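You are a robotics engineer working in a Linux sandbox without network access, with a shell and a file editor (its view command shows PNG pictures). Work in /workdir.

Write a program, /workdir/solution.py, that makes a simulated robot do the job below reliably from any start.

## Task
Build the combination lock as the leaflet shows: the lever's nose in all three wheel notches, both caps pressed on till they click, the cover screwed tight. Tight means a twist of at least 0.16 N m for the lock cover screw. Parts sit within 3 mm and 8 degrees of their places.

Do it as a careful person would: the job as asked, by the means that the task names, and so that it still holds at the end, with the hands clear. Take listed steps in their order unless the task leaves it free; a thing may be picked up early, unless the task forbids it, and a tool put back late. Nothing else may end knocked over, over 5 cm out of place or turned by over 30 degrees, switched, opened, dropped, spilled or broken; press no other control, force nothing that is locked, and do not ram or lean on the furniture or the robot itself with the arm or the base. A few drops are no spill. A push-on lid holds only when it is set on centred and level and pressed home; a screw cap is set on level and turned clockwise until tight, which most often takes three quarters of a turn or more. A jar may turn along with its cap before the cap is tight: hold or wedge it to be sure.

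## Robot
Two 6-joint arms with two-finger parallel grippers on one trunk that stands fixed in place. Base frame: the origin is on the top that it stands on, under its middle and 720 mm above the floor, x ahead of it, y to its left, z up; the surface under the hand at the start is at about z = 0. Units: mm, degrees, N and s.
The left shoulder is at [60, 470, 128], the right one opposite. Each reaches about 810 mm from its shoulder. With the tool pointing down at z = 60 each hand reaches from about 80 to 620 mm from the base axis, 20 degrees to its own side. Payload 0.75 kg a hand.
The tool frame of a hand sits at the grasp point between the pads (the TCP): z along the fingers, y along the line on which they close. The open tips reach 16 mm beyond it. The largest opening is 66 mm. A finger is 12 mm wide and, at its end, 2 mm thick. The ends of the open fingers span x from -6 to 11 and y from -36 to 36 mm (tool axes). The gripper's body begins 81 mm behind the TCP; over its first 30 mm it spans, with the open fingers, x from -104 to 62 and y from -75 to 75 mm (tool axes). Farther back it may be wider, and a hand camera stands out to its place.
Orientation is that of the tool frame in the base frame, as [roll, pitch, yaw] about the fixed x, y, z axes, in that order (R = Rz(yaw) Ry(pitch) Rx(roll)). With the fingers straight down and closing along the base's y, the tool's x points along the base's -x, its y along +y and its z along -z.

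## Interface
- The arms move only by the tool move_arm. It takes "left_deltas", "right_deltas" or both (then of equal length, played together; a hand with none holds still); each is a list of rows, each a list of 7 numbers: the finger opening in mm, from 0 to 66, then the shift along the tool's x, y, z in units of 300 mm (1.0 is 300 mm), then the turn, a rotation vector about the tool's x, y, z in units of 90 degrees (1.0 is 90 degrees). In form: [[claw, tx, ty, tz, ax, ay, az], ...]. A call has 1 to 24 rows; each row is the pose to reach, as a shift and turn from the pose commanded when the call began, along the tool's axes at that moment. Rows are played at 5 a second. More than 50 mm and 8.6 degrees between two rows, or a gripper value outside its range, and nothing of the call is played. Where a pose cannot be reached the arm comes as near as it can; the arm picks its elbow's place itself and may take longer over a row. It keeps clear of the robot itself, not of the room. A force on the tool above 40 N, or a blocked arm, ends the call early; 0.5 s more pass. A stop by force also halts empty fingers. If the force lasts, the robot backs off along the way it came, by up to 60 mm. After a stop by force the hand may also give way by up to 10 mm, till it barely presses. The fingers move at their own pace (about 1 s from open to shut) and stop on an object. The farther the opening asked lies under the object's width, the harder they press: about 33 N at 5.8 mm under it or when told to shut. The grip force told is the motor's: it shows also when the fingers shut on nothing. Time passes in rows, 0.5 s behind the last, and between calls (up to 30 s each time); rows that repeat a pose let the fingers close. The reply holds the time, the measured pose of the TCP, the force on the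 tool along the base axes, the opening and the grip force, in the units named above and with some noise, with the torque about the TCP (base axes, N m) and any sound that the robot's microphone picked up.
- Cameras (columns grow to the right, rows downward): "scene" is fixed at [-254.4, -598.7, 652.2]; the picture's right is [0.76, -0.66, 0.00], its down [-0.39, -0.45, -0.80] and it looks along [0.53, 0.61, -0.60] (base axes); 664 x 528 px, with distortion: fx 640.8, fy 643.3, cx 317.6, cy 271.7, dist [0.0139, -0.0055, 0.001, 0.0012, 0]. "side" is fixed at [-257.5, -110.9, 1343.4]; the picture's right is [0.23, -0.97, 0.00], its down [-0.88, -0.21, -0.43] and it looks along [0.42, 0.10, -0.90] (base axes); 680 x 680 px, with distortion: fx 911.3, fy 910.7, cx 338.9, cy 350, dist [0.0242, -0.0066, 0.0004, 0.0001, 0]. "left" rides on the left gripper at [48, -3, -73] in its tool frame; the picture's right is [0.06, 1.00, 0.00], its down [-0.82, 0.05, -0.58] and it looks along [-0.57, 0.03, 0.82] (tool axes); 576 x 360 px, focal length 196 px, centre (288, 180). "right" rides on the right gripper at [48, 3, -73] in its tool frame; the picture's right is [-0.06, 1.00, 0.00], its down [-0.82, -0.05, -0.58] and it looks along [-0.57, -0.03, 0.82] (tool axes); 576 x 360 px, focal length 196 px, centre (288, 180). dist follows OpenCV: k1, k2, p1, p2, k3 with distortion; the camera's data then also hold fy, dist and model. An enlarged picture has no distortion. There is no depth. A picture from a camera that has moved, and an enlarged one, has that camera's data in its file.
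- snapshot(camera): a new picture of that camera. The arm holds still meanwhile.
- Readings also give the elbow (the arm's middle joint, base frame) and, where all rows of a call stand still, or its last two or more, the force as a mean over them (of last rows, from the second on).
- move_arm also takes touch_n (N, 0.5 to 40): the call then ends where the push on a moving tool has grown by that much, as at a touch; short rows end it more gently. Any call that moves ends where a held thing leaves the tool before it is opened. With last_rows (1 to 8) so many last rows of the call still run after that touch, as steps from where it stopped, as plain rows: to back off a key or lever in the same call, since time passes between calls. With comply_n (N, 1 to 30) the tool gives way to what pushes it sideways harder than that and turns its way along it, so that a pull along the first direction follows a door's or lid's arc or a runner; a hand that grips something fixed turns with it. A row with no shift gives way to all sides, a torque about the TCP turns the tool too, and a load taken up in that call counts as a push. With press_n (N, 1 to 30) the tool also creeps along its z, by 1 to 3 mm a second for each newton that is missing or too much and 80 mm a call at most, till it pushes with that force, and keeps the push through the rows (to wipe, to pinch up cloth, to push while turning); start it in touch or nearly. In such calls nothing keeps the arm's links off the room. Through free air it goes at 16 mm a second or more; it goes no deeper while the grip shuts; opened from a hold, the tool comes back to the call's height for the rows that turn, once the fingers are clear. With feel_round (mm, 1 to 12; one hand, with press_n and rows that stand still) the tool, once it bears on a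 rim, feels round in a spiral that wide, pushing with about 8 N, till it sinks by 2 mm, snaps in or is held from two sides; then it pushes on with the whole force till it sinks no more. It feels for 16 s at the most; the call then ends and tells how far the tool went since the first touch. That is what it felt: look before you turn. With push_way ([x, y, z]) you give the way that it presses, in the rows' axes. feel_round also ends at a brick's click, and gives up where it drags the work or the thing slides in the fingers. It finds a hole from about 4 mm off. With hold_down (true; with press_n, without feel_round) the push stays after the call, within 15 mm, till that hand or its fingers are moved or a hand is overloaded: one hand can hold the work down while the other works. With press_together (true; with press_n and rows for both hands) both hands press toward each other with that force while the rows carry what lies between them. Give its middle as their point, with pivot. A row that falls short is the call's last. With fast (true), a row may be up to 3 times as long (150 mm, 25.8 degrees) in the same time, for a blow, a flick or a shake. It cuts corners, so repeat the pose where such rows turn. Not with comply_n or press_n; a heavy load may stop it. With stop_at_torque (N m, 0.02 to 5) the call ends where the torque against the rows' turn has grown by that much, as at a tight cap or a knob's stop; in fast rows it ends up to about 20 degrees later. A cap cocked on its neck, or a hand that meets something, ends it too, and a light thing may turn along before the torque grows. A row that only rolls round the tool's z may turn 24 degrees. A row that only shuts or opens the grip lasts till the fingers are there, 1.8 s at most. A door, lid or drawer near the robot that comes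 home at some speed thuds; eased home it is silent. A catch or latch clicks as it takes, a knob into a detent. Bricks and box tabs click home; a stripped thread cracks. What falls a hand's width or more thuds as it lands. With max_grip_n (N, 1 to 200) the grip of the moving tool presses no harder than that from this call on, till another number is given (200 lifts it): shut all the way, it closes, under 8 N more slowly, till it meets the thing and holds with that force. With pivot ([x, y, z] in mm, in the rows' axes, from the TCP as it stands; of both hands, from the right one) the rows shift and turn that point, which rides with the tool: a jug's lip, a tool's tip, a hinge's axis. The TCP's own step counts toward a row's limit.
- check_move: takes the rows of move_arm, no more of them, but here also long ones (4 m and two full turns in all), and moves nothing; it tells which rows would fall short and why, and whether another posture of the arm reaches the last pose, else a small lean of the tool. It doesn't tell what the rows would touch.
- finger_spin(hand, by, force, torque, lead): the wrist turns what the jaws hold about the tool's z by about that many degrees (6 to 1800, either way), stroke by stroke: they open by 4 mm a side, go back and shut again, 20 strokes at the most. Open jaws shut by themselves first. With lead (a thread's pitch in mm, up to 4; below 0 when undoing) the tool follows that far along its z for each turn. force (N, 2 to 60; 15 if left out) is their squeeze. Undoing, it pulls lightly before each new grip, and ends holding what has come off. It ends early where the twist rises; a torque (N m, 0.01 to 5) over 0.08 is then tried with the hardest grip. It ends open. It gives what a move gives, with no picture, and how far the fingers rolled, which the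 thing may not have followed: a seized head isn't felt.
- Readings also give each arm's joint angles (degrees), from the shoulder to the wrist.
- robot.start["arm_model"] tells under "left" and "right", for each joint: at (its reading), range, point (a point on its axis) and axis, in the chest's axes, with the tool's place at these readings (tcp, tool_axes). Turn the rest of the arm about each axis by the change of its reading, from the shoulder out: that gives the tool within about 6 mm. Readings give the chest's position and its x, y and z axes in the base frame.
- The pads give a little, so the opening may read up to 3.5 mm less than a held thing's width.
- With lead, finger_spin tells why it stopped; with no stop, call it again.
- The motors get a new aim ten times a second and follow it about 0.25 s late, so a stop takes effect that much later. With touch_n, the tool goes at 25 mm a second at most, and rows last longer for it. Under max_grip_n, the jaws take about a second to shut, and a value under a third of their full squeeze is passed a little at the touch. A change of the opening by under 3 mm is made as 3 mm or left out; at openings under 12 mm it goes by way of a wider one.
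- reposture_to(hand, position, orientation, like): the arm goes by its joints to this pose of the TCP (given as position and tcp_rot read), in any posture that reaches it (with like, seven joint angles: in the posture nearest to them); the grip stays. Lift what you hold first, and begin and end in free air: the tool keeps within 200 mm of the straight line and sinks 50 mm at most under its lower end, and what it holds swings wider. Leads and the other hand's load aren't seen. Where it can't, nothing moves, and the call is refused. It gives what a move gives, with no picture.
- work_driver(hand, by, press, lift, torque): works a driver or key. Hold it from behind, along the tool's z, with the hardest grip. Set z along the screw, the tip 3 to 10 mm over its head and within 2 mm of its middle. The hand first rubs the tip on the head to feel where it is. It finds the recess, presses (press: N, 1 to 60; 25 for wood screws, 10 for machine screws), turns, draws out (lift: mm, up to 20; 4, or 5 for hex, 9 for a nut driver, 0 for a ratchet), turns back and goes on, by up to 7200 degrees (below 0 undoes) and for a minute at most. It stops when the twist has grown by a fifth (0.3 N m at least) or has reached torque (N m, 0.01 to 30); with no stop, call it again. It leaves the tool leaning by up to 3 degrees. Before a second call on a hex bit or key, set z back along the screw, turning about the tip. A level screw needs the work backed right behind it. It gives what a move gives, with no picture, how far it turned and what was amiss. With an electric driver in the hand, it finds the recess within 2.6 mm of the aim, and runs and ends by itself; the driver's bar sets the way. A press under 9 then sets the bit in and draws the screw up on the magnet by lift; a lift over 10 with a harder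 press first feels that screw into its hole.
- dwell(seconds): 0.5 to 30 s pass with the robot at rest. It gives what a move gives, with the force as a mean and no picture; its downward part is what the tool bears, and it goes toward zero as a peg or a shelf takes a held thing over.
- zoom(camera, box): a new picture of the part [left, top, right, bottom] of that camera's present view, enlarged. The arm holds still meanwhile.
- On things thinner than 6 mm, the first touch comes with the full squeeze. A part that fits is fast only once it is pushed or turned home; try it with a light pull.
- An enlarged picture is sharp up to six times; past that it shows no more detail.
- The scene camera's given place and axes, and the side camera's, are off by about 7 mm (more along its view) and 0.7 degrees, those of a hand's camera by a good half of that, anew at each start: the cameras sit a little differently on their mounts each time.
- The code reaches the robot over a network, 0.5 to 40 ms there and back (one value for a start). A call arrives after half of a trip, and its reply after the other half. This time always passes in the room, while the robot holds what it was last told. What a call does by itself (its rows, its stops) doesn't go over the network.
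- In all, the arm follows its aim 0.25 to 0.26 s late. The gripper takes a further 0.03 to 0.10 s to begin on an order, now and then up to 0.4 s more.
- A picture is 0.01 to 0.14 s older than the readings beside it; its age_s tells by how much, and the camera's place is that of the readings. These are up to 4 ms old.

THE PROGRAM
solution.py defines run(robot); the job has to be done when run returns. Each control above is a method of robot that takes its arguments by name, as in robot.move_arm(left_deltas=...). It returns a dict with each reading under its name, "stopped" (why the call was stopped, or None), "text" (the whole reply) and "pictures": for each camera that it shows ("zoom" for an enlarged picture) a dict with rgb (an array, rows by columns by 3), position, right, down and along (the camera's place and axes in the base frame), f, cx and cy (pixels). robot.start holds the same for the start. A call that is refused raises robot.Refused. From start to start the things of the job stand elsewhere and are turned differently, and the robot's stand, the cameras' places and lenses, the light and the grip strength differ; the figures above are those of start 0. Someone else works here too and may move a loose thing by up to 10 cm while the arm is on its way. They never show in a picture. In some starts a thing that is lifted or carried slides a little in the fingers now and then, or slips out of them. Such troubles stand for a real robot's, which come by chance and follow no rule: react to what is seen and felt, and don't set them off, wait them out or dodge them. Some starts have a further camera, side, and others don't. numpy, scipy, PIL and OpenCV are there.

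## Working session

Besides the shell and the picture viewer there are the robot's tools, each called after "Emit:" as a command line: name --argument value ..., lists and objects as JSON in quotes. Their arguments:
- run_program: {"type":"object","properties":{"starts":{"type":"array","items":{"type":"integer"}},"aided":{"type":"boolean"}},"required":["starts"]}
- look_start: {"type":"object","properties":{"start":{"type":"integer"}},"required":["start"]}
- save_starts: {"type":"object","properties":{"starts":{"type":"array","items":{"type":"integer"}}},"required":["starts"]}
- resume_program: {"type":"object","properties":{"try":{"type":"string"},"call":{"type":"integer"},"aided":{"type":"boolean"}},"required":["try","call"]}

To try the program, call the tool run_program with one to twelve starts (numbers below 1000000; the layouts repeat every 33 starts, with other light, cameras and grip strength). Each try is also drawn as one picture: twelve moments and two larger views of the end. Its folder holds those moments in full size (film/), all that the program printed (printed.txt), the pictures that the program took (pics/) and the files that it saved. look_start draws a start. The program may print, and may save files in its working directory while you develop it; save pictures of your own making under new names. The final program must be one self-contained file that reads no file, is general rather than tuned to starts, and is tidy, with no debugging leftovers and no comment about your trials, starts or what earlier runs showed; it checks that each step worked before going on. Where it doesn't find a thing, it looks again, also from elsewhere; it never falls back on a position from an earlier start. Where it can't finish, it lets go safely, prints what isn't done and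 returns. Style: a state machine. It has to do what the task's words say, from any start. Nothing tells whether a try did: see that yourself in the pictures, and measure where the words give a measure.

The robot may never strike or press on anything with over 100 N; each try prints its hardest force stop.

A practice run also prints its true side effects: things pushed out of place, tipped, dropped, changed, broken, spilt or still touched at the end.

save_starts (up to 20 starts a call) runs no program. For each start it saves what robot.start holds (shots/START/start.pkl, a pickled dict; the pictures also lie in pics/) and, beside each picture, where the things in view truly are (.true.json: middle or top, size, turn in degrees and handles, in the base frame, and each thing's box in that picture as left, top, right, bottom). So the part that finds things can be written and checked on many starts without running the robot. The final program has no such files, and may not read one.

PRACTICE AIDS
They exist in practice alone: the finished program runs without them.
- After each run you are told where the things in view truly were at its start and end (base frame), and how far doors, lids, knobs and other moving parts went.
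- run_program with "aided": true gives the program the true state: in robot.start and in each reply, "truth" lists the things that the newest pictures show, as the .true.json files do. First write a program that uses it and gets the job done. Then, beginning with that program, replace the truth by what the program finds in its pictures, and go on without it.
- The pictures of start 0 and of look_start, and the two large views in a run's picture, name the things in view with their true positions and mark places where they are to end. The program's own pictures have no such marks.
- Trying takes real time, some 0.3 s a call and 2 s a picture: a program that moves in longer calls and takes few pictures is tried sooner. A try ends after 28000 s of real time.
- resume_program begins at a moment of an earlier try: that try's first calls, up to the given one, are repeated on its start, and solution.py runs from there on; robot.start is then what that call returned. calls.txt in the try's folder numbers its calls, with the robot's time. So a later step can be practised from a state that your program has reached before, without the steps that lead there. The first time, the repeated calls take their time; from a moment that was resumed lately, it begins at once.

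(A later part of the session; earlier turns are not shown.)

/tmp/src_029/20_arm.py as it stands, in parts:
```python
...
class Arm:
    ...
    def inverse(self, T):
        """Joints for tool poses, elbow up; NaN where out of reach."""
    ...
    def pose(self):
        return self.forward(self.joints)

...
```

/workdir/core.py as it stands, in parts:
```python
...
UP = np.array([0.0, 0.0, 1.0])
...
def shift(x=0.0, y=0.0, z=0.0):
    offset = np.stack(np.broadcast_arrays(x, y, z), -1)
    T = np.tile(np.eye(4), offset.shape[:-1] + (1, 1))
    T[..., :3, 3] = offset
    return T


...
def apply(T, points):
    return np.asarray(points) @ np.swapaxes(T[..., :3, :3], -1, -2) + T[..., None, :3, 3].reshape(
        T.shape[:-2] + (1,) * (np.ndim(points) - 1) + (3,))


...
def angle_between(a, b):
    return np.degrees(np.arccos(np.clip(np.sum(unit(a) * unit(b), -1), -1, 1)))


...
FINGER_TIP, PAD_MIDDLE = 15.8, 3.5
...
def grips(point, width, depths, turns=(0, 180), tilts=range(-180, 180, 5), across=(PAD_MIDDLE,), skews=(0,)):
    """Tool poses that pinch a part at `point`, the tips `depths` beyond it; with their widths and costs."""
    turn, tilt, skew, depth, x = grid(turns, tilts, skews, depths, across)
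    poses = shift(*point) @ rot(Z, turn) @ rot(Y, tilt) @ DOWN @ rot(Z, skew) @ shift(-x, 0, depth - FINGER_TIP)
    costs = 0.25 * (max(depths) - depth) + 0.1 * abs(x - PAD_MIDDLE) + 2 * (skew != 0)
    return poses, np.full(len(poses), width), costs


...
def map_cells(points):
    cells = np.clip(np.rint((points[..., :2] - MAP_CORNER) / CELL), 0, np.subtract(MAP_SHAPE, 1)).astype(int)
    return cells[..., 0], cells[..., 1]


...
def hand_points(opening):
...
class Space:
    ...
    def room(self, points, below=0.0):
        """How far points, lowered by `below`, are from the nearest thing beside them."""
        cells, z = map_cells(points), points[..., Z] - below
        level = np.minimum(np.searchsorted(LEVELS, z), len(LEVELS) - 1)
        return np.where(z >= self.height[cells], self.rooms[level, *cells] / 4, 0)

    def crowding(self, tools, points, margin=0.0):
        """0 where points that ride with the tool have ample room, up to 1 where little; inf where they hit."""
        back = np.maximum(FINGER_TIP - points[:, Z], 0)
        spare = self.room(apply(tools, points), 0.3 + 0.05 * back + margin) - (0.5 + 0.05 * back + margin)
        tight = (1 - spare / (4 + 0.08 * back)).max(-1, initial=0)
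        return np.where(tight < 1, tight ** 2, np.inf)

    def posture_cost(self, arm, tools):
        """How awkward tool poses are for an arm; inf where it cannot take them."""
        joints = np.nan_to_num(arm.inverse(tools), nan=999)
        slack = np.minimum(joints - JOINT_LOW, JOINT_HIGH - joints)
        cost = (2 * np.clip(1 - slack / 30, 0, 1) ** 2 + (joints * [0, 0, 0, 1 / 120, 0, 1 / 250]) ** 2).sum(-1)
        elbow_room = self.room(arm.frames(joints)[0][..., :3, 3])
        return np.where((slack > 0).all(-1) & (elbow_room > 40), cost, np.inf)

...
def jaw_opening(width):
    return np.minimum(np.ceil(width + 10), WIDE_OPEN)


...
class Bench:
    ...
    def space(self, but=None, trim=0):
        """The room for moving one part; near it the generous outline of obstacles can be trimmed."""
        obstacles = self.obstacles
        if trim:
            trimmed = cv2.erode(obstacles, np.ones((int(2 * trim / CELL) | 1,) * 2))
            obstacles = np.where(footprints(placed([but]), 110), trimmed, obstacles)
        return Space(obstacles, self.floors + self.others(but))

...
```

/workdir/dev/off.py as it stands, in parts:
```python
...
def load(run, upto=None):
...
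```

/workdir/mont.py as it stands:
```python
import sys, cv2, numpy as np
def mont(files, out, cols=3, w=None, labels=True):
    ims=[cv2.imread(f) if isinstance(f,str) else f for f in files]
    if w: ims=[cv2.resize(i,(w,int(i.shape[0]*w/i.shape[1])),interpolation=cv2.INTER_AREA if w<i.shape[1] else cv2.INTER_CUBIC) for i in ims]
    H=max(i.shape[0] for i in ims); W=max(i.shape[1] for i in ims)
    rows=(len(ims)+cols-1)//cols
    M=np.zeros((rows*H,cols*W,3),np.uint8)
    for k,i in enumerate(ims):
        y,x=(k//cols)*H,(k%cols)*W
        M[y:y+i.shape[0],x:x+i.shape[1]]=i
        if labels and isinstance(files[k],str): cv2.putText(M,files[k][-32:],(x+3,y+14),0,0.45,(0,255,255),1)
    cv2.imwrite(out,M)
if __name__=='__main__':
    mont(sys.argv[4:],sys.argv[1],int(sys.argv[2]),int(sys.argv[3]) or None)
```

```bash
cd /workdir && cat > /tmp/a1.py <<'E'
from dev.ctx import *
R=Run('029_start3'); job=R.job(436)
part=job.part; B=job.bench
sp=B.space(part); job.space=sp
H=sp.height; im=np.clip(H*2.4,0,255).astype('uint8')
c=map_cells(part.pose[:2,3]); im=cv2.cvtColor(im,cv2.COLOR_GRAY2BGR); im[c]=(0,0,255)
im=im[60:400,200:560][::-1,::-1]; cv2.imwrite('/tmp/h.png',cv2.resize(im,None,fx=2,fy=2,interpolation=0))
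kind=screw
for arm in job.arms:
    turned=part.pose[None][:,None]@kind.spins
    upward=np.einsum('psi,gij->psgj',turned[...,Z,:3],kind.grips[:,:3,:3])
    tilt,roll=angle_between(upward,-UP),90-angle_between(upward,np.eye(3)[Y])
    lr=abs(roll).min()
    p,s,g=np.nonzero((tilt<58)&(abs(roll)<lr+8))
    tools=turned[p,s]@kind.grips[g]
    pc=np.maximum(sp.posture_cost(arm,tools),sp.posture_cost(arm,shift(z=60)@tools))
    cr=np.array([sp.crowding(t[None],hand_points(jaw_opening(w)))[0] for t,w in zip(tools,kind.widths[g])])
    print(arm.side,len(g),np.isfinite(pc).sum(),np.isfinite(cr).sum(), lr)
    for k in np.flatnonzero(np.isfinite(cr))[:10]: print('  ok crowd',g[k],tilt[p,s,g][k].round(),arm.inverse(tools[k]).round())
    for k in np.flatnonzero(kind.widths[g]!=11):
        pts=apply(tools[k],hand_points(jaw_opening(kind.widths[g[k]]))); back=np.maximum(FINGER_TIP-hand_points(jaw_opening(kind.widths[g[k]]))[:,Z],0)
        spare=sp.room(pts,0.3+0.05*back)-(0.5+0.05*back)
        print('  ',g[k],kind.widths[g[k]],tilt[p,s,g][k].round(),round(pc[k],1),pts[spare<=0].round()[:2].tolist(),(spare<=0).sum())
E
./py -W ignore /tmp/a1.py; cat src/20_arm.py
```

```text
left 306 157 8 0.00011495749930645616
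  ok crowd 65 54.0 [  79.   20.  128.  147.   25. -159.]
  ok crowd 71 49.0 [  80.   19.  126.  135.   17. -147.]
  ok crowd 77 44.0 [  81.   18.  122.  110.   12. -121.]
  ok crowd 171 36.0 [87. nan nan nan nan nan]
  ok crowd 251 51.0 [88. nan nan nan nan nan]
  ok crowd 257 46.0 [88. nan nan nan nan nan]
  ok crowd 263 41.0 [87. nan nan nan nan nan]
  ok crowd 269 36.0 [ 87.  67.  24.  -5. 124. 170.]
   432 11.5 0.0 0.0 [[58.0, -3.0, 69.0], [26.0, -20.0, 104.0]] 3
   433 11.5 0.0 0.0 [[53.0, -20.0, 69.0], [25.0, 2.0, 119.0]] 6
   436 15.5 0.0 0.0 [[39.0, 3.0, 100.0], [39.0, 3.0, 87.0]] 2
   437 15.5 0.0 0.1 [[-24.0, -18.0, 106.0], [-16.0, -38.0, 106.0]] 16
   438 15.5 0.0 0.2 [[-16.0, 36.0, 106.0], [-18.0, 14.0, 159.0]] 31
   436 15.5 15.0 0.1 [[98.0, -20.0, 0.0], [97.0, -21.0, -0.0]] 53
   437 15.5 15.0 0.1 [[93.0, 2.0, -1.0], [93.0, 3.0, -2.0]] 88
   438 15.5 15.0 0.1 [[98.0, 5.0, -0.0], [98.0, 6.0, -0.0]] 93
   438 15.5 29.0 0.1 [[99.0, 4.0, -1.0], [99.0, 6.0, -1.0]] 164
   438 15.5 44.0 0.2 [[99.0, 4.0, -2.0], [95.0, 4.0, -0.0]] 232
   441 15.5 44.0 0.5 [[100.0, -21.0, -1.0], [99.0, -23.0, -1.0]] 43
   441 15.5 29.0 0.1 [[102.0, -21.0, -1.0], [101.0, -23.0, -1.0]] 20
   439 15.5 15.0 0.3 [[107.0, 3.0, -0.0], [108.0, 4.0, -0.0]] 6
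   440 15.5 15.0 0.1 [[109.0, -19.0, -1.0], [109.0, -20.0, -1.0]] 12
   441 15.5 15.0 0.1 [[103.0, -21.0, -0.0], [103.0, -23.0, -0.0]] 9
   434 11.5 0.0 1.9 [[59.0, 1.0, 60.0], [55.0, 3.0, 69.0]] 6
   435 11.5 0.0 0.4 [[57.0, -14.0, 69.0], [36.0, 21.0, 104.0]] 5
   439 15.5 0.0 0.3 [[-19.0, 26.0, 106.0], [10.0, 34.0, 106.0]] 15
   440 15.5 0.0 0.2 [[38.0, -7.0, 100.0], [38.0, -7.0, 87.0]] 2
   441 15.5 0.0 0.1 [[42.0, -10.0, 100.0]] 1
   439 15.5 15.0 0.2 [[93.0, -18.0, -1.0], [92.0, -19.0, -1.0]] 89
   440 15.5 15.0 0.3 [[99.0, 4.0, -0.0], [98.0, 5.0, -0.0]] 51
   441 15.5 15.0 0.2 [[97.0, -21.0, -0.0], [97.0, -22.0, -0.0]] 45
   441 15.5 29.0 0.3 [[99.0, -21.0, -1.0], [99.0, -23.0, -1.0]] 124
   441 15.5 44.0 0.4 [[100.0, -21.0, -1.0], [101.0, -23.0, -1.0]] 194
   438 15.5 44.0 0.7 [[105.0, 4.0, -1.0], [105.0, 5.0, -1.0]] 11
   438 15.5 29.0 0.3 [[105.0, 4.0, -0.0], [105.0, 5.0, -0.0]] 6
   436 15.5 15.0 0.0 [[112.0, -0.0, -1.0], [113.0, 1.0, -2.0]] 6
   437 15.5 15.0 0.1 [[103.0, -21.0, 0.0], [104.0, -22.0, -0.0]] 10
   438 15.5 15.0 0.2 [[108.0, 4.0, -0.0], [108.0, 5.0, -0.0]] 13
right 306 112 8 0.00011495749930645616
  ok crowd 65 54.0 [85. nan nan nan nan nan]
  ok crowd 71 49.0 [85. nan nan nan nan nan]
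  ok crowd 77 44.0 [  85.   66.   28.    0.  129. -180.]
  ok crowd 171 36.0 [  85.   14.  125.   -7.    5. -173.]
  ok crowd 251 51.0 [  85.   15.  134. -178.   20.  178.]
  ok crowd 257 46.0 [  85.   14.  131. -176.   11.  177.]
  ok crowd 263 41.0 [  85.   14.  127. -163.    2.  163.]
  ok crowd 269 36.0 [ 85.  14. 123.  -5.   6.   6.]
   432 11.5 0.0 0.9 [[58.0, -3.0, 69.0], [26.0, -20.0, 104.0]] 3
   433 11.5 0.0 0.8 [[53.0, -20.0, 69.0], [25.0, 2.0, 119.0]] 6
   436 15.5 0.0 0.2 [[39.0, 3.0, 100.0], [39.0, 3.0, 87.0]] 2
   437 15.5 0.0 0.2 [[-24.0, -18.0, 106.0], [-16.0, -38.0, 106.0]] 16
   438 15.5 0.0 0.1 [[-16.0, 36.0, 106.0], [-18.0, 14.0, 159.0]] 31
   436 15.5 15.0 0.3 [[98.0, -20.0, 0.0], [97.0, -21.0, -0.0]] 53
   437 15.5 15.0 0.2 [[93.0, 2.0, -1.0], [93.0, 3.0, -2.0]] 88
   438 15.5 15.0 0.1 [[98.0, 5.0, -0.0], [98.0, 6.0, -0.0]] 93
   438 15.5 29.0 0.1 [[99.0, 4.0, -1.0], [99.0, 6.0, -1.0]] 164
   438 15.5 44.0 0.2 [[99.0, 4.0, -2.0], [95.0, 4.0, -0.0]] 232
   441 15.5 44.0 0.2 [[100.0, -21.0, -1.0], [99.0, -23.0, -1.0]] 43
   441 15.5 29.0 0.2 [[102.0, -21.0, -1.0], [101.0, -23.0, -1.0]] 20
   439 15.5 15.0 0.1 [[107.0, 3.0, -0.0], [108.0, 4.0, -0.0]] 6
   440 15.5 15.0 0.1 [[109.0, -19.0, -1.0], [109.0, -20.0, -1.0]] 12
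   441 15.5 15.0 0.1 [[103.0, -21.0, -0.0], [103.0, -23.0, -0.0]] 9
   434 11.5 0.0 0.0 [[59.0, 1.0, 60.0], [55.0, 3.0, 69.0]] 6
   435 11.5 0.0 0.0 [[57.0, -14.0, 69.0], [36.0, 21.0, 104.0]] 5
   439 15.5 0.0 0.1 [[-19.0, 26.0, 106.0], [10.0, 34.0, 106.0]] 15
   440 15.5 0.0 0.1 [[38.0, -7.0, 100.0], [38.0, -7.0, 87.0]] 2
   441 15.5 0.0 0.1 [[42.0, -10.0, 100.0]] 1
   439 15.5 15.0 0.1 [[93.0, -18.0, -1.0], [92.0, -19.0, -1.0]] 89
   440 15.5 15.0 0.1 [[99.0, 4.0, -0.0], [98.0, 5.0, -0.0]] 51
   441 15.5 15.0 0.2 [[97.0, -21.0, -0.0], [97.0, -22.0, -0.0]] 45
   441 15.5 29.0 0.3 [[99.0, -21.0, -1.0], [99.0, -23.0, -1.0]] 124
   441 15.5 44.0 0.4 [[100.0, -21.0, -1.0], [101.0, -23.0, -1.0]] 194
   438 15.5 44.0 0.4 [[105.0, 4.0, -1.0], [105.0, 5.0, -1.0]] 11
   438 15.5 29.0 0.3 [[105.0, 4.0, -0.0], [105.0, 5.0, -0.0]] 6
   436 15.5 15.0 0.2 [[112.0, -0.0, -1.0], [113.0, 1.0, -2.0]] 6
   437 15.5 15.0 0.3 [[103.0, -21.0, 0.0], [104.0, -22.0, -0.0]] 10
   438 15.5 15.0 0.2 [[108.0, 4.0, -0.0], [108.0, 5.0, -0.0]] 13
# ---------------------------------------------------------------- arms

UPPER_ARM, FOREARM, HAND_LENGTH, ELBOW_CRANK = 305.9, 300.0, 199.74, 11.22
JOINT_LOW = np.array([-170, -100, 20, -110, 14, -170])
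JOINT_HIGH = np.array([170, 66, 172, 110, 122, 170])
DEAD_BAND = np.array([0.3, 0.5, 0.5, 0.2, 0.2, 0.35])
RUN_UP = np.array([0.6, 0, 0, 1.0, 0, 1.0])
GIVE, LINK_WEIGHTS = 0.19e-3, np.array([5.6, 3.7, 6.3])    # degrees per N mm; N at elbow, wrist and tool
ROW_TURN, MAX_ROWS, WIDE_OPEN = 6.0, 24, 66.0


class Link:
    """The robot's controls, with the newest readings kept."""

    def __init__(self, robot):
        self.robot, self.reading, self.clicks = robot, robot.start, 0

    def call(self, control, **arguments):
        try:
            reply = getattr(self.robot, control)(**arguments)
        except self.robot.Refused as refusal:
            raise Trouble(f'{control} was refused: {refusal}') from refusal
        if 'left_position' in reply:
            self.reading = reply
            self.clicks += any(line.startswith('heard') and ('snap' in line or 'click' in line)
                               for line in reply['text'].splitlines())
        return reply


class Arm:
    """One arm. Poses and joints are true ones, that is readings corrected by the calibration."""

    def __init__(self, link, side):
        self.link, self.side = link, side
        self.sign = -1 if side == 'left' else 1
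        self.shoulder = np.array([60.0, -470.0 * self.sign, 128.0])
        self.stand = shift(*self.shoulder)      # where the shoulder truly is
        self.offset = np.zeros(6)
        self.trim = np.zeros(6)
        self.opening = WIDE_OPEN
        self.command = self.told_joints(self.read_pose())
        self.aim = self.command.copy()
        self.in_step = False
        picture = link.reading['pictures'][side]
        self.lens = np.array([picture['cx'], picture['cy'], picture['f']], float)
        self.frame = np.array(np.shape(picture['rgb'])[1::-1])
        self.told_mount = inv(self.read_pose()) @ told_camera(picture)
        self.mount = self.told_mount.copy()

    def frames(self, joints):
        """Poses of the shoulder, the elbow, the wrist's three joints and the tool."""
        q = np.moveaxis(np.asarray(joints, float), -1, 0)
        waist = self.stand @ rot(Z, self.sign * q[0])
        elbow = waist @ rot(Y, q[1] + ELBOW_CRANK) @ shift(z=UPPER_ARM)
        wrist = elbow @ rot(Y, q[2] - 90 - ELBOW_CRANK) @ shift(x=FOREARM)
        hand = wrist @ rot(X, self.sign * q[3]) @ rot(Y, q[4]) @ rot(X, self.sign * q[5])
        return elbow, wrist, hand @ rot(Y, 90) @ shift(z=HAND_LENGTH)

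    def forward(self, joints):
        return self.frames(joints)[-1]

    def inverse(self, T):
        """Joints for tool poses, elbow up; NaN where out of reach."""
        T = inv(self.stand) @ T
        wrist = T[..., :3, 3] - HAND_LENGTH * T[..., :3, Z]
        out, high = norm(wrist[..., :2], axis=-1), wrist[..., Z]
        span = np.hypot(out, high)
        cosine = (UPPER_ARM ** 2 + span ** 2 - FOREARM ** 2) / (2 * UPPER_ARM * span)
        lean = np.arctan2(out, high) - np.arccos(np.where(abs(cosine) < 1, cosine, np.nan))
        pitch = np.degrees(np.arctan2(UPPER_ARM * np.cos(lean) - high, out - UPPER_ARM * np.sin(lean)))
        W = rot(Y, -pitch) @ rot(Z, -heading(wrist)) @ T @ rot(Y, -90)
        second = np.degrees(lean) - ELBOW_CRANK
        return np.stack([self.sign * heading(wrist), second, pitch + 90 - second,
                         self.sign * np.degrees(np.arctan2(W[..., 1, 0], -W[..., 2, 0])),
                         np.degrees(np.arccos(np.clip(W[..., 0, 0], -1, 1))),
                         self.sign * np.degrees(np.arctan2(W[..., 0, 1], W[..., 0, 2]))], -1)

    def read(self, name):
        return self.link.reading[f'{self.side}_{name}']

    def read_pose(self):
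        turn = Rotation.from_euler('xyz', self.read('tcp_rot'), degrees=True)
        return make_pose(self.read('position'), turn.as_matrix())

    def told_joints(self, T):
        """The joint readings that go with a tool pose as the robot tells it."""
        return self.inverse(self.stand @ shift(*-self.shoulder) @ T)

    @property
    def joints(self):
        return self.told_joints(self.read_pose()) + self.offset

    @property
    def pose(self):
        return self.forward(self.joints)

    def command_for(self, joints, push=0.0):
        """The command under which the soft arm hangs at these joints and pushes straight down."""
        frames = self.frames(joints + np.vstack([np.zeros(6), 0.1 * np.eye(6)]))
        energy = sum(weight * frame[:, Z, 3] for weight, frame in zip(LINK_WEIGHTS - (0, 0, push), frames))
        return joints - self.offset + self.trim + GIVE * (energy[1:] - energy[0]) / np.radians(0.1)

    def send(self, commands, **options):
        """Play joint commands as rows; tells whether all of them were played."""
        for first in range(0, len(commands), MAX_ROWS):
            chunk = np.array(commands[first:first + MAX_ROWS])
            steps = pose_step(inv(self.forward(self.command)) @ self.forward(chunk))
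            rows = [[float(self.opening), *map(float, step / ([300] * 3 + [90] * 3))] for step in steps]
            reply = self.link.call('move_arm', **{f'{self.side}_deltas': rows}, **options)
            self.command = chunk[-1]
            if reply['stopped'] or 'out of reach' in reply['text']:
                self.lose_step()
                return False
        return True

    def lose_step(self):
        """After a stop the robot holds the arm where it is; count further rows from there."""
        self.aim = self.joints
        self.command, self.in_step = self.command_for(self.aim), False

    def regain_step(self):
        """In free air, give the arm an absolute command so that relative rows add up again."""
        self.aim, self.trim = self.joints, np.zeros(6)
        self.command = self.command_for(self.aim)
        T = shift(*self.shoulder) @ inv(self.stand) @ self.forward(self.command)
        angles = Rotation.from_matrix(T[:3, :3]).as_euler('xyz', degrees=True)
        self.link.call('reposture_to', hand=self.side, position=T[:3, 3].tolist(),
                       orientation=angles.tolist(), like=np.insert(self.command, 2, 0).tolist())
        self.in_step = True

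    def between(self, path, speed):
        """Joints along a path of waypoints, at most `speed` mm or a row's turn apart."""
        fine = np.vstack([np.linspace(a, b, 8, endpoint=False) for a, b in zip(path, path[1:])] + [path[-1]])
        poses = self.forward(fine)
        steps = pose_step(inv(poses[:-1]) @ poses[1:])
        effort = np.maximum(norm(steps[:, :3], axis=1) / speed, norm(steps[:, 3:], axis=1) / ROW_TURN)
        clock = np.r_[0, np.cumsum(effort + 1e-9)]
        ticks = np.linspace(0, clock[-1], int(np.ceil(clock[-1])) + 1)[1:]
        return np.array([np.interp(ticks, clock, joint) for joint in fine.T]).T

    def follow(self, *legs, push=0.0):
        """Play legs of (waypoints, speed), leading each moving joint by its friction."""
        commands, drive = [], np.zeros(6)
        for waypoints, speed in legs:
            if np.isnan(waypoints).any():
                raise Trouble('a pose is out of reach')
            for aim in self.between(np.vstack([self.aim, waypoints]), speed):
                drive, self.aim = np.clip(drive + (aim - self.aim) / 0.1, -1, 1), aim
                commands.append(self.command_for(aim, push) + DEAD_BAND * drive)
        return self.send(commands + commands[-1:])

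    def straight(self, start, end):
        """Waypoints on the line between two poses."""
        step = pose_step(inv(start) @ end)
        count = int(norm(step[:3]) / 12) + 1
        return self.inverse(np.array([start @ small_pose(step * k / count) for k in range(1, count + 1)]))

    def go(self, T, speed, push=0.0):
        return self.follow((self.straight(self.forward(self.aim), T), speed), push=push)

    def come_down(self, T, clear=0.0, speed=5.0):
        """Come down onto a pose, each joint from the same side every time and in line from `clear` above it."""
        above, in_line = shift(z=clear + 14) @ T, shift(z=clear) @ T
        approach = self.straight(self.forward(self.aim), above)
        run_up = approach[-1:] - RUN_UP
        descent = np.vstack([self.straight(above, in_line), self.straight(in_line, T)])
        return self.follow((approach, 18), (run_up, 18), (descent, speed))

    def learn_trim(self, gain):
        self.trim -= np.clip(gain * (self.joints - self.aim), -1, 1)

    def land(self, T, tolerance, clear=0.0, tries=4):
        """Come down onto a pose in free air, again and again until it is met."""
        for attempt in range(tries):
            if not self.come_down(T, clear):
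                raise Trouble('the arm met something on its way down')
            error = self.pose[:3, 3] - T[:3, 3]
            note('  land', error, (self.joints - self.aim)) #dev
            self.learn_trim(0.5 if attempt else 0.8)
            if norm(error * (1, 1, 0.7)) < tolerance:
                break
        return error

    def roll(self, degrees):
        """Turn the last joint alone."""
        steps = np.outer(np.linspace(0, degrees, int(abs(degrees) / 20) + 2)[1:], np.eye(6)[5])
        self.aim = self.aim + steps[-1]
        return self.send(self.command + steps)

    def grip(self, opening):
        """Work the fingers on the spot; gives the opening they reach."""
        self.opening = float(np.clip(opening, 0, WIDE_OPEN))
        self.send([self.command] * 2)
        return self.read('grip_width')


def told_camera(picture):
    return make_pose(picture['position'], np.array([picture['right'], picture['down'], picture['along']]).T)
```

```bash
cd /workdir && grep -n -A400 "== plan screw 2" runs/029_start5/notes.txt | grep -v "land\|RSS" | cut -c1-210 | head -90; grep -n "def finger_corners" -B8 -A22 src/*.py | cut -d- -f3- | cut -c1-160
```

```text
686:[626] == plan screw 2 call 626 t 1155.8 real 2115 cpu 213
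687-[626] PLAN screw 2 right 16.8 [131.92 -43.32   6.95] tilts [26, 26] [ 27.  18. 113.   9.  73.  16.] [ 71.  17. 115.  34.  35. 105.] pt [ 3.15  0.   13.26]
688-[626] == approach screw 2 call 626 t 1155.8 real 2144 cpu 241
690-[630]   fit 187 SCREW [-1.12  0.02  0.01  0.   -0.03  0.63] score 0.43 n 188
691-[630] AT screw 2 0.43 188
692-[630] == grasp screw 2 call 630 t 1196.4 real 2174 cpu 242
694-[632]   grip 9.4 32.6 miss [-1.11 -0.    0.33]
695-[633] == set_down screw 2 call 633 t 1201.8 real 2179 cpu 242
697-[639]   fit 188 SCREW [ 1.22  1.69 -0.   -0.03 -0.01 -0.28] score 0.49 n 188
698-[639]   fit 189 SCREW [5.66 4.17 0.01 0.   0.   1.86] score 0.14 n 181
699-[639] DOWN screw 2 0.49
700-[639] == choose screw 2 call 639 t 1211.7 real 2192 cpu 242
702:[639] == plan screw 2 call 639 t 1211.7 real 2192 cpu 242
703-[639] PLAN screw 2 right 9.6 final tilts [46, 30] [  64.   18.  124.   79.   37. -123.] [ 60.  42.  55.  23.  63. 128.] pt [ 4.75  0.   13.6 ]
704-[639] == approach screw 2 call 639 t 1211.7 real 2204 cpu 253
706-[643]   fit 190 SCREW [-0.49  0.22 -0.52  0.05  0.03  0.21] score 0.65 n 144
707-[643] AT screw 2 0.65 144
708-[643] == grasp screw 2 call 643 t 1233.1 real 2218 cpu 253
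712-[647]   grip 9.4 32.5 miss [0.22 0.   1.22]
713-[648] == align screw 2 call 648 t 1243.0 real 2228 cpu 253
715-[653]   fit 191 COVER [ 1.27  2.73  0.   -0.   -0.   -0.01] score 0.64 n 99
716-[653]   fit 192 COVER [ 1.28  2.73  0.    0.   -0.   -0.01] score 0.64 n 99
717-[653]   fit 193 SCREW [-1.38 -0.23 -0.09 -0.08  0.58 -1.14] score 0.59 n 127
718-[653]   fit 194 SCREW [-0.99 -0.19 -0.2  -0.07  0.39 -0.94] score 0.42 n 128
719-[653]   fit 195 SCREW [-0.6  -0.13  0.27 -0.03  0.04 -0.41] score 0.45 n 128
720-[653]   HELD [-1.56 -0.2  -0.06 -0.08  0.58 -1.14] [0.59, 0.42, 0.45]
721-[653] == enter screw 2 call 653 t 1253.4 real 2244 cpu 253
726-[658]   push 7.0 0 [-0.52  2.69  5.43] [2.3, 4.0, 7.2] 9.4
727-[658] == peck screw 2 call 658 t 1263.2 real 2261 cpu 254
728-[661]   fit 196 COVER [ 0.49  0.66 -0.    0.   -0.   -0.21] score 0.63 n 101
729-[661]   fit 197 COVER [ 0.5   0.66 -0.    0.   -0.   -0.21] score 0.63 n 101
730-[661]   fit 198 SCREW [-0.41  0.01 -0.02  0.   -0.03  0.  ] score 0.39 n 126
731-[661]   fit 199 SCREW [-0.74 -0.03  0.16  0.   -0.05  0.05] score 0.38 n 127
732-[661]   fit 200 SCREW [-0.83 -0.1   0.16 -0.03  0.08 -0.41] score 0.42 n 128
733-[661]   HELD [-3.83 -0.11  5.38 -0.03  0.08 -0.41] [0.39, 0.38, 0.42]
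734-[661]   PECK [ 0.31 -1.26]
735-[661] == enter screw 2 call 661 t 1264.5 real 2265 cpu 254
740-[666]   push 7.0 0 [0.27 0.31 5.61] [-0.5, -0.5, 2.2] 9.4
741-[666] == peck screw 2 call 666 t 1274.1 real 2277 cpu 254
742-[669]   fit 201 COVER [-0.1  -0.17 -0.    0.   -0.    0.01] score 0.64 n 100
743-[669]   fit 202 COVER [-0.1  -0.17 -0.    0.   -0.    0.01] score 0.64 n 100
744-[669]   fit 203 SCREW [-1.39 -0.19  0.37 -0.06  0.59 -0.78] score 0.50 n 126
745-[669]   fit 204 SCREW [-1.1  -0.24 -0.06 -0.08  0.6  -1.15] score 0.57 n 127
746-[669]   fit 205 SCREW [-0.73 -0.28 -0.52 -0.09  0.58 -1.34] score 0.55 n 127
747-[669]   HELD [-2.78 -0.19  2.57 -0.08  0.6  -1.15] [0.5, 0.57, 0.55]
748-[669]   PECK [-0.31  1.26]
749-[669] == enter screw 2 call 669 t 1275.5 real 2281 cpu 255
752-[672]   push 7.0 0 [0.16 1.54 5.05] [5.9, 8.1, 8.6] 9.4
753-[672] == peck screw 2 call 672 t 1281.2 real 2289 cpu 255
754-[675]   fit 206 COVER [-0.16  0.14  0.    0.   -0.   -0.02] score 0.65 n 94
755-[675]   fit 207 COVER [-0.16  0.14 -0.    0.   -0.   -0.02] score 0.65 n 94
756-[675]   fit 208 SCREW [-1.23 -0.18  0.18 -0.05  0.51 -0.76] score 0.48 n 128
757-[675]   fit 209 SCREW [-1.09 -0.25 -0.06 -0.08  0.68 -1.2 ] score 0.55 n 127
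758-[675]   fit 210 SCREW [-0.82 -0.2  -0.16 -0.07  0.42 -0.97] score 0.39 n 128
759-[675]   HELD [-2.77 -0.18  2.59 -0.08  0.68 -1.2 ] [0.48, 0.55, 0.39]
760-[675]   PECK [-1.27 -0.29]
761-[675] == enter screw 2 call 675 t 1282.6 real 2293 cpu 255
764-[678]   push 7.0 0 [0.71 1.28 4.65] [3.4, 6.3, 5.9] 9.4
765-[678] == peck screw 2 call 678 t 1288.3 real 2303 cpu 255
766-[681]   fit 211 COVER [ 0.27  0.98  0.    0.   -0.    0.02] score 0.63 n 96
767-[681]   fit 212 COVER [ 0.27  0.99  0.    0.   -0.    0.02] score 0.63 n 96
768-[681]   fit 213 SCREW [-1.28 -0.18  0.28 -0.05  0.66 -0.78] score 0.50 n 126
769-[681]   fit 214 SCREW [-1.09 -0.23 -0.07 -0.08  0.7  -1.17] score 0.57 n 127
770-[681]   fit 215 SCREW [-0.84 -0.17 -0.17 -0.06  0.42 -0.86] score 0.40 n 128
771-[681]   HELD [-2.78 -0.18  2.59 -0.08  0.7  -1.17] [0.5, 0.57, 0.4]
772-[681]   PECK [1.27 0.29]
773-[681] == enter screw 2 call 681 t 1289.6 real 2307 cpu 256
778-[686]   push 7.0 0 [ 2.4  -0.5   5.15] [5.7, 9.4, 8.3] 9.4
779-[686] == peck screw 2 call 686 t 1299.3 real 2325 cpu 256
780-[689]   fit 216 COVER [ 0.41  1.05 -0.    0.   -0.    0.06] score 0.62 n 100
781-[689]   fit 217 COVER [ 0.41  1.05 -0.    0.   -0.    0.06] score 0.62 n 100
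782-[689]   fit 218 SCREW [-1.32 -0.17  0.34 -0.05  0.55 -0.74] score 0.48 n 126
783-[689]   fit 219 SCREW [-1.11 -0.25 -0.06 -0.08  0.57 -1.2 ] score 0.55 n 127
784-[689]   fit 220 SCREW [-0.81 -0.27 -0.46 -0.1   0.57 -1.38] score 0.49 n 129
785-[689]   HELD [-2.75 -0.18  2.59 -0.08  0.57 -1.2 ] [0.48, 0.55, 0.49]
786-[689]   PECK [0. 0.]
787-[689] == enter screw 2 call 689 t 1300.6 real 2329 cpu 256
792-[694]   push 7.0 0 [1.38 0.35 5.08] [5.4, 8.6, 9.4] 9.4
793-[694] == peck screw 2 call 694 t 1310.3 real 2349 cpu 256
794-[697]   fit 221 COVER [-0.24  0.89  0.   -0.   -0.    0.36] score 0.64 n 99
795-[697]   fit 222 COVER [-0.24  0.89  0.    0.   -0.    0.36] score 0.64 n 99
796-[697]   fit 223 SCREW [-1.32 -0.17  0.34 -0.05  0.57 -0.73] score 0.48 n 126
797-[697]   fit 224 SCREW [-1.11 -0.24 -0.05 -0.08  0.52 -1.15] score 0.55 n 127
798-[697]   fit 225 SCREW [-0.78 -0.27 -0.48 -0.09  0.5  -1.32] score 0.52 n 129
799-[697]   HELD [-2.73 -0.19  2.6  -0.08  0.52 -1.15] [0.48, 0.55, 0.52]
800-[697]   PECK [ 0.59 -2.53]
801-[697] == enter screw 2 call 697 t 1311.7 real 2353 cpu 257
806-[702]   push 7.0 0 [1.24 1.36 5.13] [4.6, 8.9, 9.1] 9.4
807-[702] == peck screw 2 call 702 t 1321.3 real 2369 cpu 257
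808-[705]   fit 226 COVER [-0.25  0.69  0.    0.   -0.    0.38] score 0.57 n 111

FINGER_SECTIONS = np.array([  # z, x from, x to, inner face, outer face
    [15.8, -1.1, 8.8, -0.3, 1.1], [-25, -16.5, 16.5, 4.0, 19.5], [-52, -27, 27, 7.0, 27], [-72, -27, 27, 7.0, 27]])
FINGER_TIP, PAD_MIDDLE = 15.8, 3.5
HOUSING = [((-22, 22), (-73, 73), (-102, -72)), ((-118, -56), (-32, 32), (-142, -89)),
           ((38, 63), (-22, 22), (-96, -70)), ((-56, 40), (-38, 38), (-215, -80))]


src/40_shape.py:115:def finger_corners(width, side):
    return np.array([[[x, side * (width / 2 + y), z] for x, y in ((x0, y0), (x1, y0), (x1, y1), (x0, y1))]
                     for z, x0, x1, y0, y1 in FINGER_SECTIONS])


@lru_cache(maxsize=None)
def finger_shape(width):
    shape = Shape(1.5)
    for side in (-1, 1):
        sections = finger_corners(width, side)
        shape.solids += [np.vstack(sections[:2]), np.vstack(sections[1:])]
        shape.lines(*sections[0], sections[0, 0])
        for tip, knuckle in zip(*sections[:2]):
            shape.lines(tip, knuckle)
    return shape


def seen_edges(shape, pose, view, others=()):
    """The edge samples of a placed shape that a view shows: points, pixels, normals and pixels per mm."""
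    eye = apply(inv(pose), view.eye)
    points, tangents = shape.outline(eye)
    keep = view.inside(view.project(apply(pose, points))[0], 4)
    keep[keep] = ~shape.hides(points[keep], eye, -0.08)
```

```bash
cd /workdir && cat > /tmp/a2.py <<'E'
import pickle,sys,glob
for d in sorted(glob.glob('runs/029_*')):
    L=pickle.load(open(d+'/log.pkl','rb'))
    for i,(n,kw,r) in enumerate(L):
        if r.get('stopped') and 'torque' not in r['stopped']: print(d,i,n,r['stopped'][:150], r.get('left_wrist_force'), r.get('right_wrist_force'))
        for l in r.get('text','').splitlines():
            if l.startswith('heard') and 'snap' not in l and 'click' not in l: print('    ',d,i,l[:100])
            if 'out of reach' in l: print('    ',d,i,l[:150])
E
./py /tmp/a2.py; for d in runs/029_*; do echo $d $(grep -c PECK $d/notes.txt) pecks $(grep -c wiggle $d/notes.txt) wiggles $(tail -1 $d/notes.txt | cut -c1-80); grep "TROUBLE" $d/notes.txt | cut -c1-150; done
```

```text
runs/029_start10 613 move_arm stopped in row 15 (right hand): the held thing left the tool; the commanded pose is now the measured one [0.3, 0.2, 0.3] [-0.2, 1.3, 0.4]
runs/029_start16 512 move_arm stopped in row 10 (right hand): the force on the tool passed its limit at 57 N (the readings are from after the stop); the commanded pose is now the m [0.2, 1.6, 0.2] [-2.0, -3.3, 3.0]
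runs/029_start16 696 move_arm stopped in row 5 (left hand): the held thing left the tool; the commanded pose is now the measured one [-1.1, 0.4, -0.4] [-0.1, -0.7, 0.4]
runs/029_start4 646 move_arm stopped in row 9 (left hand): the held thing left the tool; the commanded pose is now the measured one [0.7, -0.1, 1.4] [0.4, 0.4, 0.5]
runs/029_start5 197 move_arm stopped in row 5 (left hand): the held thing left the tool; the commanded pose is now the measured one [-0.8, 2.1, -0.5] [-0.6, 0.6, -0.3]
runs/029_start6 613 move_arm stopped in row 5 (right hand): the held thing left the tool; the commanded pose is now the measured one [0.7, 0.3, 0.5] [2.2, 0.5, -0.5]
runs/029_start9 593 move_arm stopped in row 13 (left hand): the held thing left the tool; the commanded pose is now the measured one [0.7, 0.0, 0.7] [-0.1, 0.3, 0.0]
runs/029_start10 4 pecks 0 wiggles [749] == finish screwdriver call 749 t 1460.2 real 2627 cpu 220
[276] TROUBLE look_closer Trouble('the post cap is not to be seen')
runs/029_start11 0 pecks 0 wiggles [653] == finish screwdriver call 653 t 1263.5 real 2555 cpu 176
runs/029_start16 0 pecks 0 wiggles [826] >> move_arm stops so far: 1, the hardest at 57 N
[512] TROUBLE look_closer Trouble('the arm was stopped on its way')
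runs/029_start19 0 pecks 0 wiggles [680] == finish screwdriver call 680 t 1348.7 real 2500 cpu 240
runs/029_start3 0 pecks 0 wiggles [730] WATCHDOG
[436] TROUBLE plan Trouble('no grip leads the screw 1 to its place')
[532] TROUBLE plan Trouble('no grip leads the screw 1 to its place')
[629] TROUBLE plan Trouble('no grip leads the screw 1 to its place')
[726] TROUBLE plan Trouble('no grip leads the screw 1 to its place')
runs/029_start4 7 pecks 0 wiggles [766] == finish screwdriver call 766 t 1504.5 real 2821 cpu 186
runs/029_start5 9 pecks 9 wiggles [845] WATCHDOG
[197] TROUBLE grasp Trouble('the arm was stopped while rising')
[719] TROUBLE run_down Trouble('the screw 2 is not in the lock')
[723] TROUBLE inspect Trouble('the screw 2 is not in the lock')
[839] TROUBLE look_closer Trouble('the screw 2 is not to be seen')
runs/029_start6 3 pecks 12 wiggles [783] == finish screwdriver call 783 t 1503.4 real 2791 cpu 311
[613] TROUBLE grasp Trouble('the arm was stopped while rising')
runs/029_start7 1 pecks 0 wiggles [632] == finish screwdriver call 632 t 1260.7 real 2332 cpu 191
runs/029_start9 3 pecks 0 wiggles [661] == finish screwdriver call 661 t 1246.8 real 2465 cpu 260
```

```bash
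cd /workdir && sed -n 808,900p runs/029_start5/notes.txt | grep -v "RSS" | cut -c1-170 | head -80; sed -n 715,727p runs/029_start5/notes.txt | cut -c1-170; ls runs/029_start5/ov*| tail -3
```

```text
[705]   fit 226 COVER [-0.25  0.69  0.    0.   -0.    0.38] score 0.57 n 111
[705]   fit 227 COVER [-0.25  0.69  0.    0.   -0.    0.37] score 0.57 n 111
[705]   fit 228 SCREW [-0.42 -0.08 -0.63 -0.03  0.09 -0.44] score 0.46 n 128
[705]   fit 229 SCREW [ 0.08  0.02  0.03  0.   -0.    0.03] score 0.46 n 127
[705]   fit 230 SCREW [ 0.12  0.02 -0.16  0.01 -0.29  0.18] score 0.42 n 127
[705]   HELD [-0.45 -0.07 -0.62 -0.03  0.09 -0.44] [0.46, 0.46, 0.42]
[705]   PECK [-0.58  2.53]
[705] == enter screw 2 call 705 t 1322.7 real 2374 cpu 257
[706]   land [ 0.84 -0.61  1.49] [-0.07 -0.23  0.14 -0.09 -0.08 -0.15]
[707]   land [ 1.92 -0.18  0.91] [-0.22 -0.09  0.11  0.27 -0.26 -0.04]
[708]   land [-0.66 -0.73  0.74] [ 0.06 -0.09 -0.06 -0.23  0.33  0.29]
[709]   land [-0.56 -0.32  0.85] [ 0.04 -0.01 -0.2  -0.1   0.36  0.15]
[710]   push 7.0 0 [-0.8   0.75  2.66] [2.5, 4.3, 8.1] 9.4
[710] == push_in screw 2 call 710 t 1332.3 real 2395 cpu 257
[711]   push 4 0 [-0.88  1.67  5.34] [2.1, 2.7, 10.1] 9.4
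[714] == run_down screw 2 call 714 t 1337.3 real 2407 cpu 257
[717]   land [1.05 0.06 1.1 ] [-0.1  -0.11 -0.06 -0.03 -0.08  0.24]
[719]   fit 231 COVER [-0.21 -1.04  0.01  0.   -0.   -0.24] score 0.39 n 147
[719]   fit 232 COVER [-0.23 -1.06  0.01  0.   -0.   -0.26] score 0.40 n 147
[719]   fit 233 SCREW [ 0.41  0.28  1.98 -0.08  0.61  0.  ] score 0.29 n 130
[719]   fit 234 SCREW [ 0.3   0.11  0.1   0.03  0.26 -0.  ] score 0.25 n 130
[719]   fit 235 SCREW [ 0.   -0.09 -1.19  0.48 -0.18  0.01] score 0.22 n 130
[719] SEATED screw 2 [-0.17  0.51  1.98 -0.61  0.07  0.  ] [0.29, 0.25, 0.22]
[719] TROUBLE run_down Trouble('the screw 2 is not in the lock')
[719] == clear screw 2 call 719 t 1349.1 real 2419 cpu 258
[721] == inspect screw 2 call 721 t 1352.2 real 2421 cpu 258
[723]   fit 236 COVER [ 0.81  0.92  0.01  0.   -0.    0.57] score 0.50 n 183
[723]   fit 237 COVER [ 0.81  0.93  0.01  0.   -0.    0.56] score 0.50 n 183
[723]   fit 238 SCREW [ 0.2   0.16  0.07 -0.14 -0.01 -0.  ] score 0.26 n 131
[723]   fit 239 SCREW [ 0.02 -0.05 -0.27  0.36 -0.04  0.01] score 0.23 n 131
[723]   fit 240 SCREW [-0.01 -0.28 -2.62  0.28 -0.13  0.  ] score 0.25 n 131
[723] SEATED screw 2 [-0.12  0.23  0.07 -0.03 -0.14 -0.  ] [0.26, 0.23, 0.25]
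[723] TROUBLE inspect Trouble('the screw 2 is not in the lock')
[723] == clear screw 2 call 723 t 1352.2 real 2423 cpu 259
[730] == survey screw 2 call 730 t 1363.8 real 2431 cpu 259
[820] CAL 0.23482798265321675 [array([-1.25, -0.61,  0.18,  5.59, -0.36,  4.52]), array([-0.94, -0.41, -0.04,  1.4 ,  2.68, -1.88])] [array([ 0.  ,  3.24,  0.43, -0.09,  
[820] FOUND screw 2 [(582, 296, 0.19, 0.3), (520, -371, 0.13, 0.0), (346, -200, 0.11, 0.02), (266, 320, 0.1, 0.02), (368, 239, 0.1, 0.09), (365, 341, 0.09, 0.01), (340, 3
[820] == choose screw 2 call 820 t 1533.6 real 2631 cpu 295
[820] == plan screw 2 call 820 t 1533.6 real 2631 cpu 295
[820] PLAN screw 2 left 8.9 final tilts [56, 20] [   3.   35.   98.   82.   45. -121.] [46. 23. 85. 19. 78. 71.] pt [ 4.99  0.   14.71]
[820] == approach screw 2 call 820 t 1533.6 real 2649 cpu 313
[822]   land [1.38 0.24 2.45] [-0.01 -0.13 -0.38 -0.48  0.03  0.18]
[823]   fit 241 SCREW [ 0.49 -6.58  0.7  -0.01 -0.01  0.93] score 0.09 n 134
[823] AT screw 2 0.09 134
[823] == look_closer screw 2 call 823 t 1570.3 real 2668 cpu 313
[830] CLOSER screw 2 [587. 293.] 2 0.0 False
[830] == plan screw 2 call 830 t 1589.5 real 2684 cpu 314
[830] == look_closer screw 2 call 830 t 1589.5 real 2684 cpu 314
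[839] CLOSER screw 2 [582. 296.] 3 0.0 False
[839] == plan screw 2 call 839 t 1614.1 real 2702 cpu 315
[839] == look_closer screw 2 call 839 t 1614.1 real 2702 cpu 315
[839] TROUBLE look_closer Trouble('the screw 2 is not to be seen')
[839] == clear screw 2 call 839 t 1614.1 real 2702 cpu 315
[845] == survey screw 2 call 845 t 1626.1 real 2709 cpu 315
[845] WATCHDOG
[653]   fit 191 COVER [ 1.27  2.73  0.   -0.   -0.   -0.01] score 0.64 n 99
[653]   fit 192 COVER [ 1.28  2.73  0.    0.   -0.   -0.01] score 0.64 n 99
[653]   fit 193 SCREW [-1.38 -0.23 -0.09 -0.08  0.58 -1.14] score 0.59 n 127
[653]   fit 194 SCREW [-0.99 -0.19 -0.2  -0.07  0.39 -0.94] score 0.42 n 128
[653]   fit 195 SCREW [-0.6  -0.13  0.27 -0.03  0.04 -0.41] score 0.45 n 128
[653]   HELD [-1.56 -0.2  -0.06 -0.08  0.58 -1.14] [0.59, 0.42, 0.45]
[653] == enter screw 2 call 653 t 1253.4 real 2244 cpu 253
[654]   land [-0.23  1.07  0.59] [ 0.01  0.04 -0.08  0.24 -0.16  0.04]
[655]   land [-1.39 -0.67 -5.04] [ 0.06  0.05  0.82  0.16 -0.51 -0.27]
[656]   land [-0.72 -1.88 -4.12] [-0.09 -0.02  0.73  0.22 -0.14 -0.29]
[657]   land [-1.85 -1.67  1.31] [ 0.13 -0.36  0.28 -0.28  0.41  0.11]
[658]   push 7.0 0 [-0.52  2.69  5.43] [2.3, 4.0, 7.2] 9.4
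[658] == peck screw 2 call 658 t 1263.2 real 2261 cpu 254
runs/029_start5/ov239.jpg
runs/029_start5/ov240.jpg
runs/029_start5/ov241.jpg
```

```bash
cd /workdir && awk -F'[][]' '$2>=495 && $2<=516' runs/029_start16/notes.txt | cut -c1-230; grep -n "^51[0-3]" runs/029_start16/calls.txt | cut -c1-200
```

```text
[501] CLOSER screw 2 [ 539. -319.] 3 0.28 [ 544.28 -326.47    4.99   11.92   75.33  -15.26]
[501]     hue screw 2 [ 0.09 -0.07] 0.28
[501] == plan screw 2 call 501 t 969.7 real 1823 cpu 186
[501] == look_closer screw 2 call 501 t 969.7 real 1824 cpu 186
[509] CLOSER screw 2 [375.  18.] 3 0.22 [373.29  15.07  15.6   -0.39  75.99   0.5 ]
[509]     hue screw 2 [ 0.29 -0.31] 0.22
[509] == plan screw 2 call 509 t 989.6 real 1852 cpu 195
[509] == look_closer screw 2 call 509 t 989.6 real 1852 cpu 195
[512]   >> move_arm stops so far: 1, the hardest at 57 N | stopped in row 10 (right hand): the force on the tool passed its limit at 57 N (the readings are from after the stop); the commanded pose is now the measured one
[512] TROUBLE look_closer Trouble('the arm was stopped on its way')
[512] == clear screw 2 call 512 t 1007.1 real 1866 cpu 195
[513]   >> move_arm stops so far: 1, the hardest at 57 N
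[514]   >> reposture_to stops so far: 1, the hardest at 57 N
[515]   >> move_arm stops so far: 1, the hardest at 57 N
[516]   >> reposture_to stops so far: 1, the hardest at 57 N
510:510 1004.0 s move_arm
511:511 1004.7 s move_arm
512:512 1007.1 s move_arm
513:513 1008.1 s move_arm
```

```bash
cd /workdir && python3 mont.py /tmp/m.jpg 3 520 runs/029_start5/ov191.jpg runs/029_start5/ov193.jpg runs/029_start5/ov200.jpg runs/029_start5/ov228.jpg runs/029_start5/ov233.jpg runs/029_start5/ov238.jpg; grep -n "screw" runs/029_start16/notes.txt | grep "FOUND\|CLOSER\|AT \|PLAN" | cut -c1-330
```

```text
12:[95] FOUND screwdriver [(162, -69, 0.78, 0.0), (428, 113, 0.78, 0.57)] [440.05   2.17   6.67 -70.38  64.93  74.12]
22:[95] FOUND screw 1 [(94, 124, 0.36, 0.46)] [ 90.66 116.85   5.23  69.86  51.18 -89.43]
23:[95] FOUND screw 2 [(539, -319, 0.34, 0.28), (242, -458, 0.22, 0.23), (375, 18, 0.18, 0.35), (290, -444, 0.18, 0.26), (524, -169, 0.18, 0.0), (14, -137, 0.15, 0.0), (272, 23, 0.15, 0.0), (234, -432, 0.13, 0.24), (357, -137, 0.13, 0.0), (350, 18, 0.13, 0.01)] [ 534.73 -323.15    5.02    0.61   75.99   -0.77]
565:[410] PLAN screw 1 left 11.5 [93.83 90.    6.95] tilts [9, 9] [ 83.   9. 123.   6.  40. -29.] [ 89.  16. 111. -11.  53.  96.] pt [ 4.99  0.   12.43]
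569:[413] AT screw 1 0.57 207
581:[422] PLAN screw 1 left 8.3 final tilts [51, 25] [  62.   31.  104.   46.   78. -139.] [ 44.  12. 102.  17.  84.  39.] pt [ 4.87  0.   13.66]
585:[426] AT screw 1 0.71 142
636:[494] CLOSER screw 2 [ 531. -323.] 3 0.16 [ 539.49 -331.49    5.13    5.88   75.84   -7.52]
640:[501] CLOSER screw 2 [ 539. -319.] 3 0.28 [ 544.28 -326.47    4.99   11.92   75.33  -15.26]
644:[509] CLOSER screw 2 [375.  18.] 3 0.22 [373.29  15.07  15.6   -0.39  75.99   0.5 ]
709:[609] FOUND screw 2 [(542, -316, 0.39, 0.2), (143, 748, 0.25, 0.0), (119, 748, 0.23, 0.0), (326, -28, 0.22, 0.0), (309, -13, 0.2, 0.0), (593, -312, 0.19, 0.18), (309, -112, 0.18, 0.36), (547, -11, 0.17, 0.23), (281, 114, 0.15, 0.03), (573, -305, 0.15, 0.0)] [ 309.96 -112.81    5.25  -10.4    75.51   13.31]
713:[609] PLAN screw 2 right 16.5 [131.92 -36.68   6.95] tilts [15, 15] [ 60.  30.  88. -10.  72. 142.] [ 73.  23. 101.  18.  54.  89.] pt [ 3.5   3.88 12.43]
719:[612] AT screw 2 0.66 189
739:[621] PLAN screw 2 left 9.0 final tilts [51, 25] [  69.   27.  112.   89.   34. -122.] [ 46.   7. 111. -17.  81. -39.] pt [ 4.87  0.   13.66]
746:[625] AT screw 2 0.61 142
880:[700] PLAN screwdriver left 14.5 [180.48  47.44  10.02] tilts [17, 17] [ 48.  51.  52. -10.  91. -36.] [ 78.  32.  86.  15.  50. 130.] pt [-105.17    0.    -20.3 ]
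888:[705] AT screwdriver 0.62 230
909:[715] PLAN screwdriver right 10.5 final tilts [17, 44] [79. 34. 83.  6. 80. 17.] [ 53.   8.  94.  36.  46. 125.] pt [-105.17    0.    -20.3 ]
916:[719] AT screwdriver 0.62 214
1104:[811] PLAN screwdriver left 4.4 final tilts [17, 17] [ 78.  31.  88.  15.  49. 129.] [ 48.  50.  52. -10.  91. -36.] pt [-105.17    0.    -20.3 ]
1111:[815] AT screwdriver 0.61 240
```

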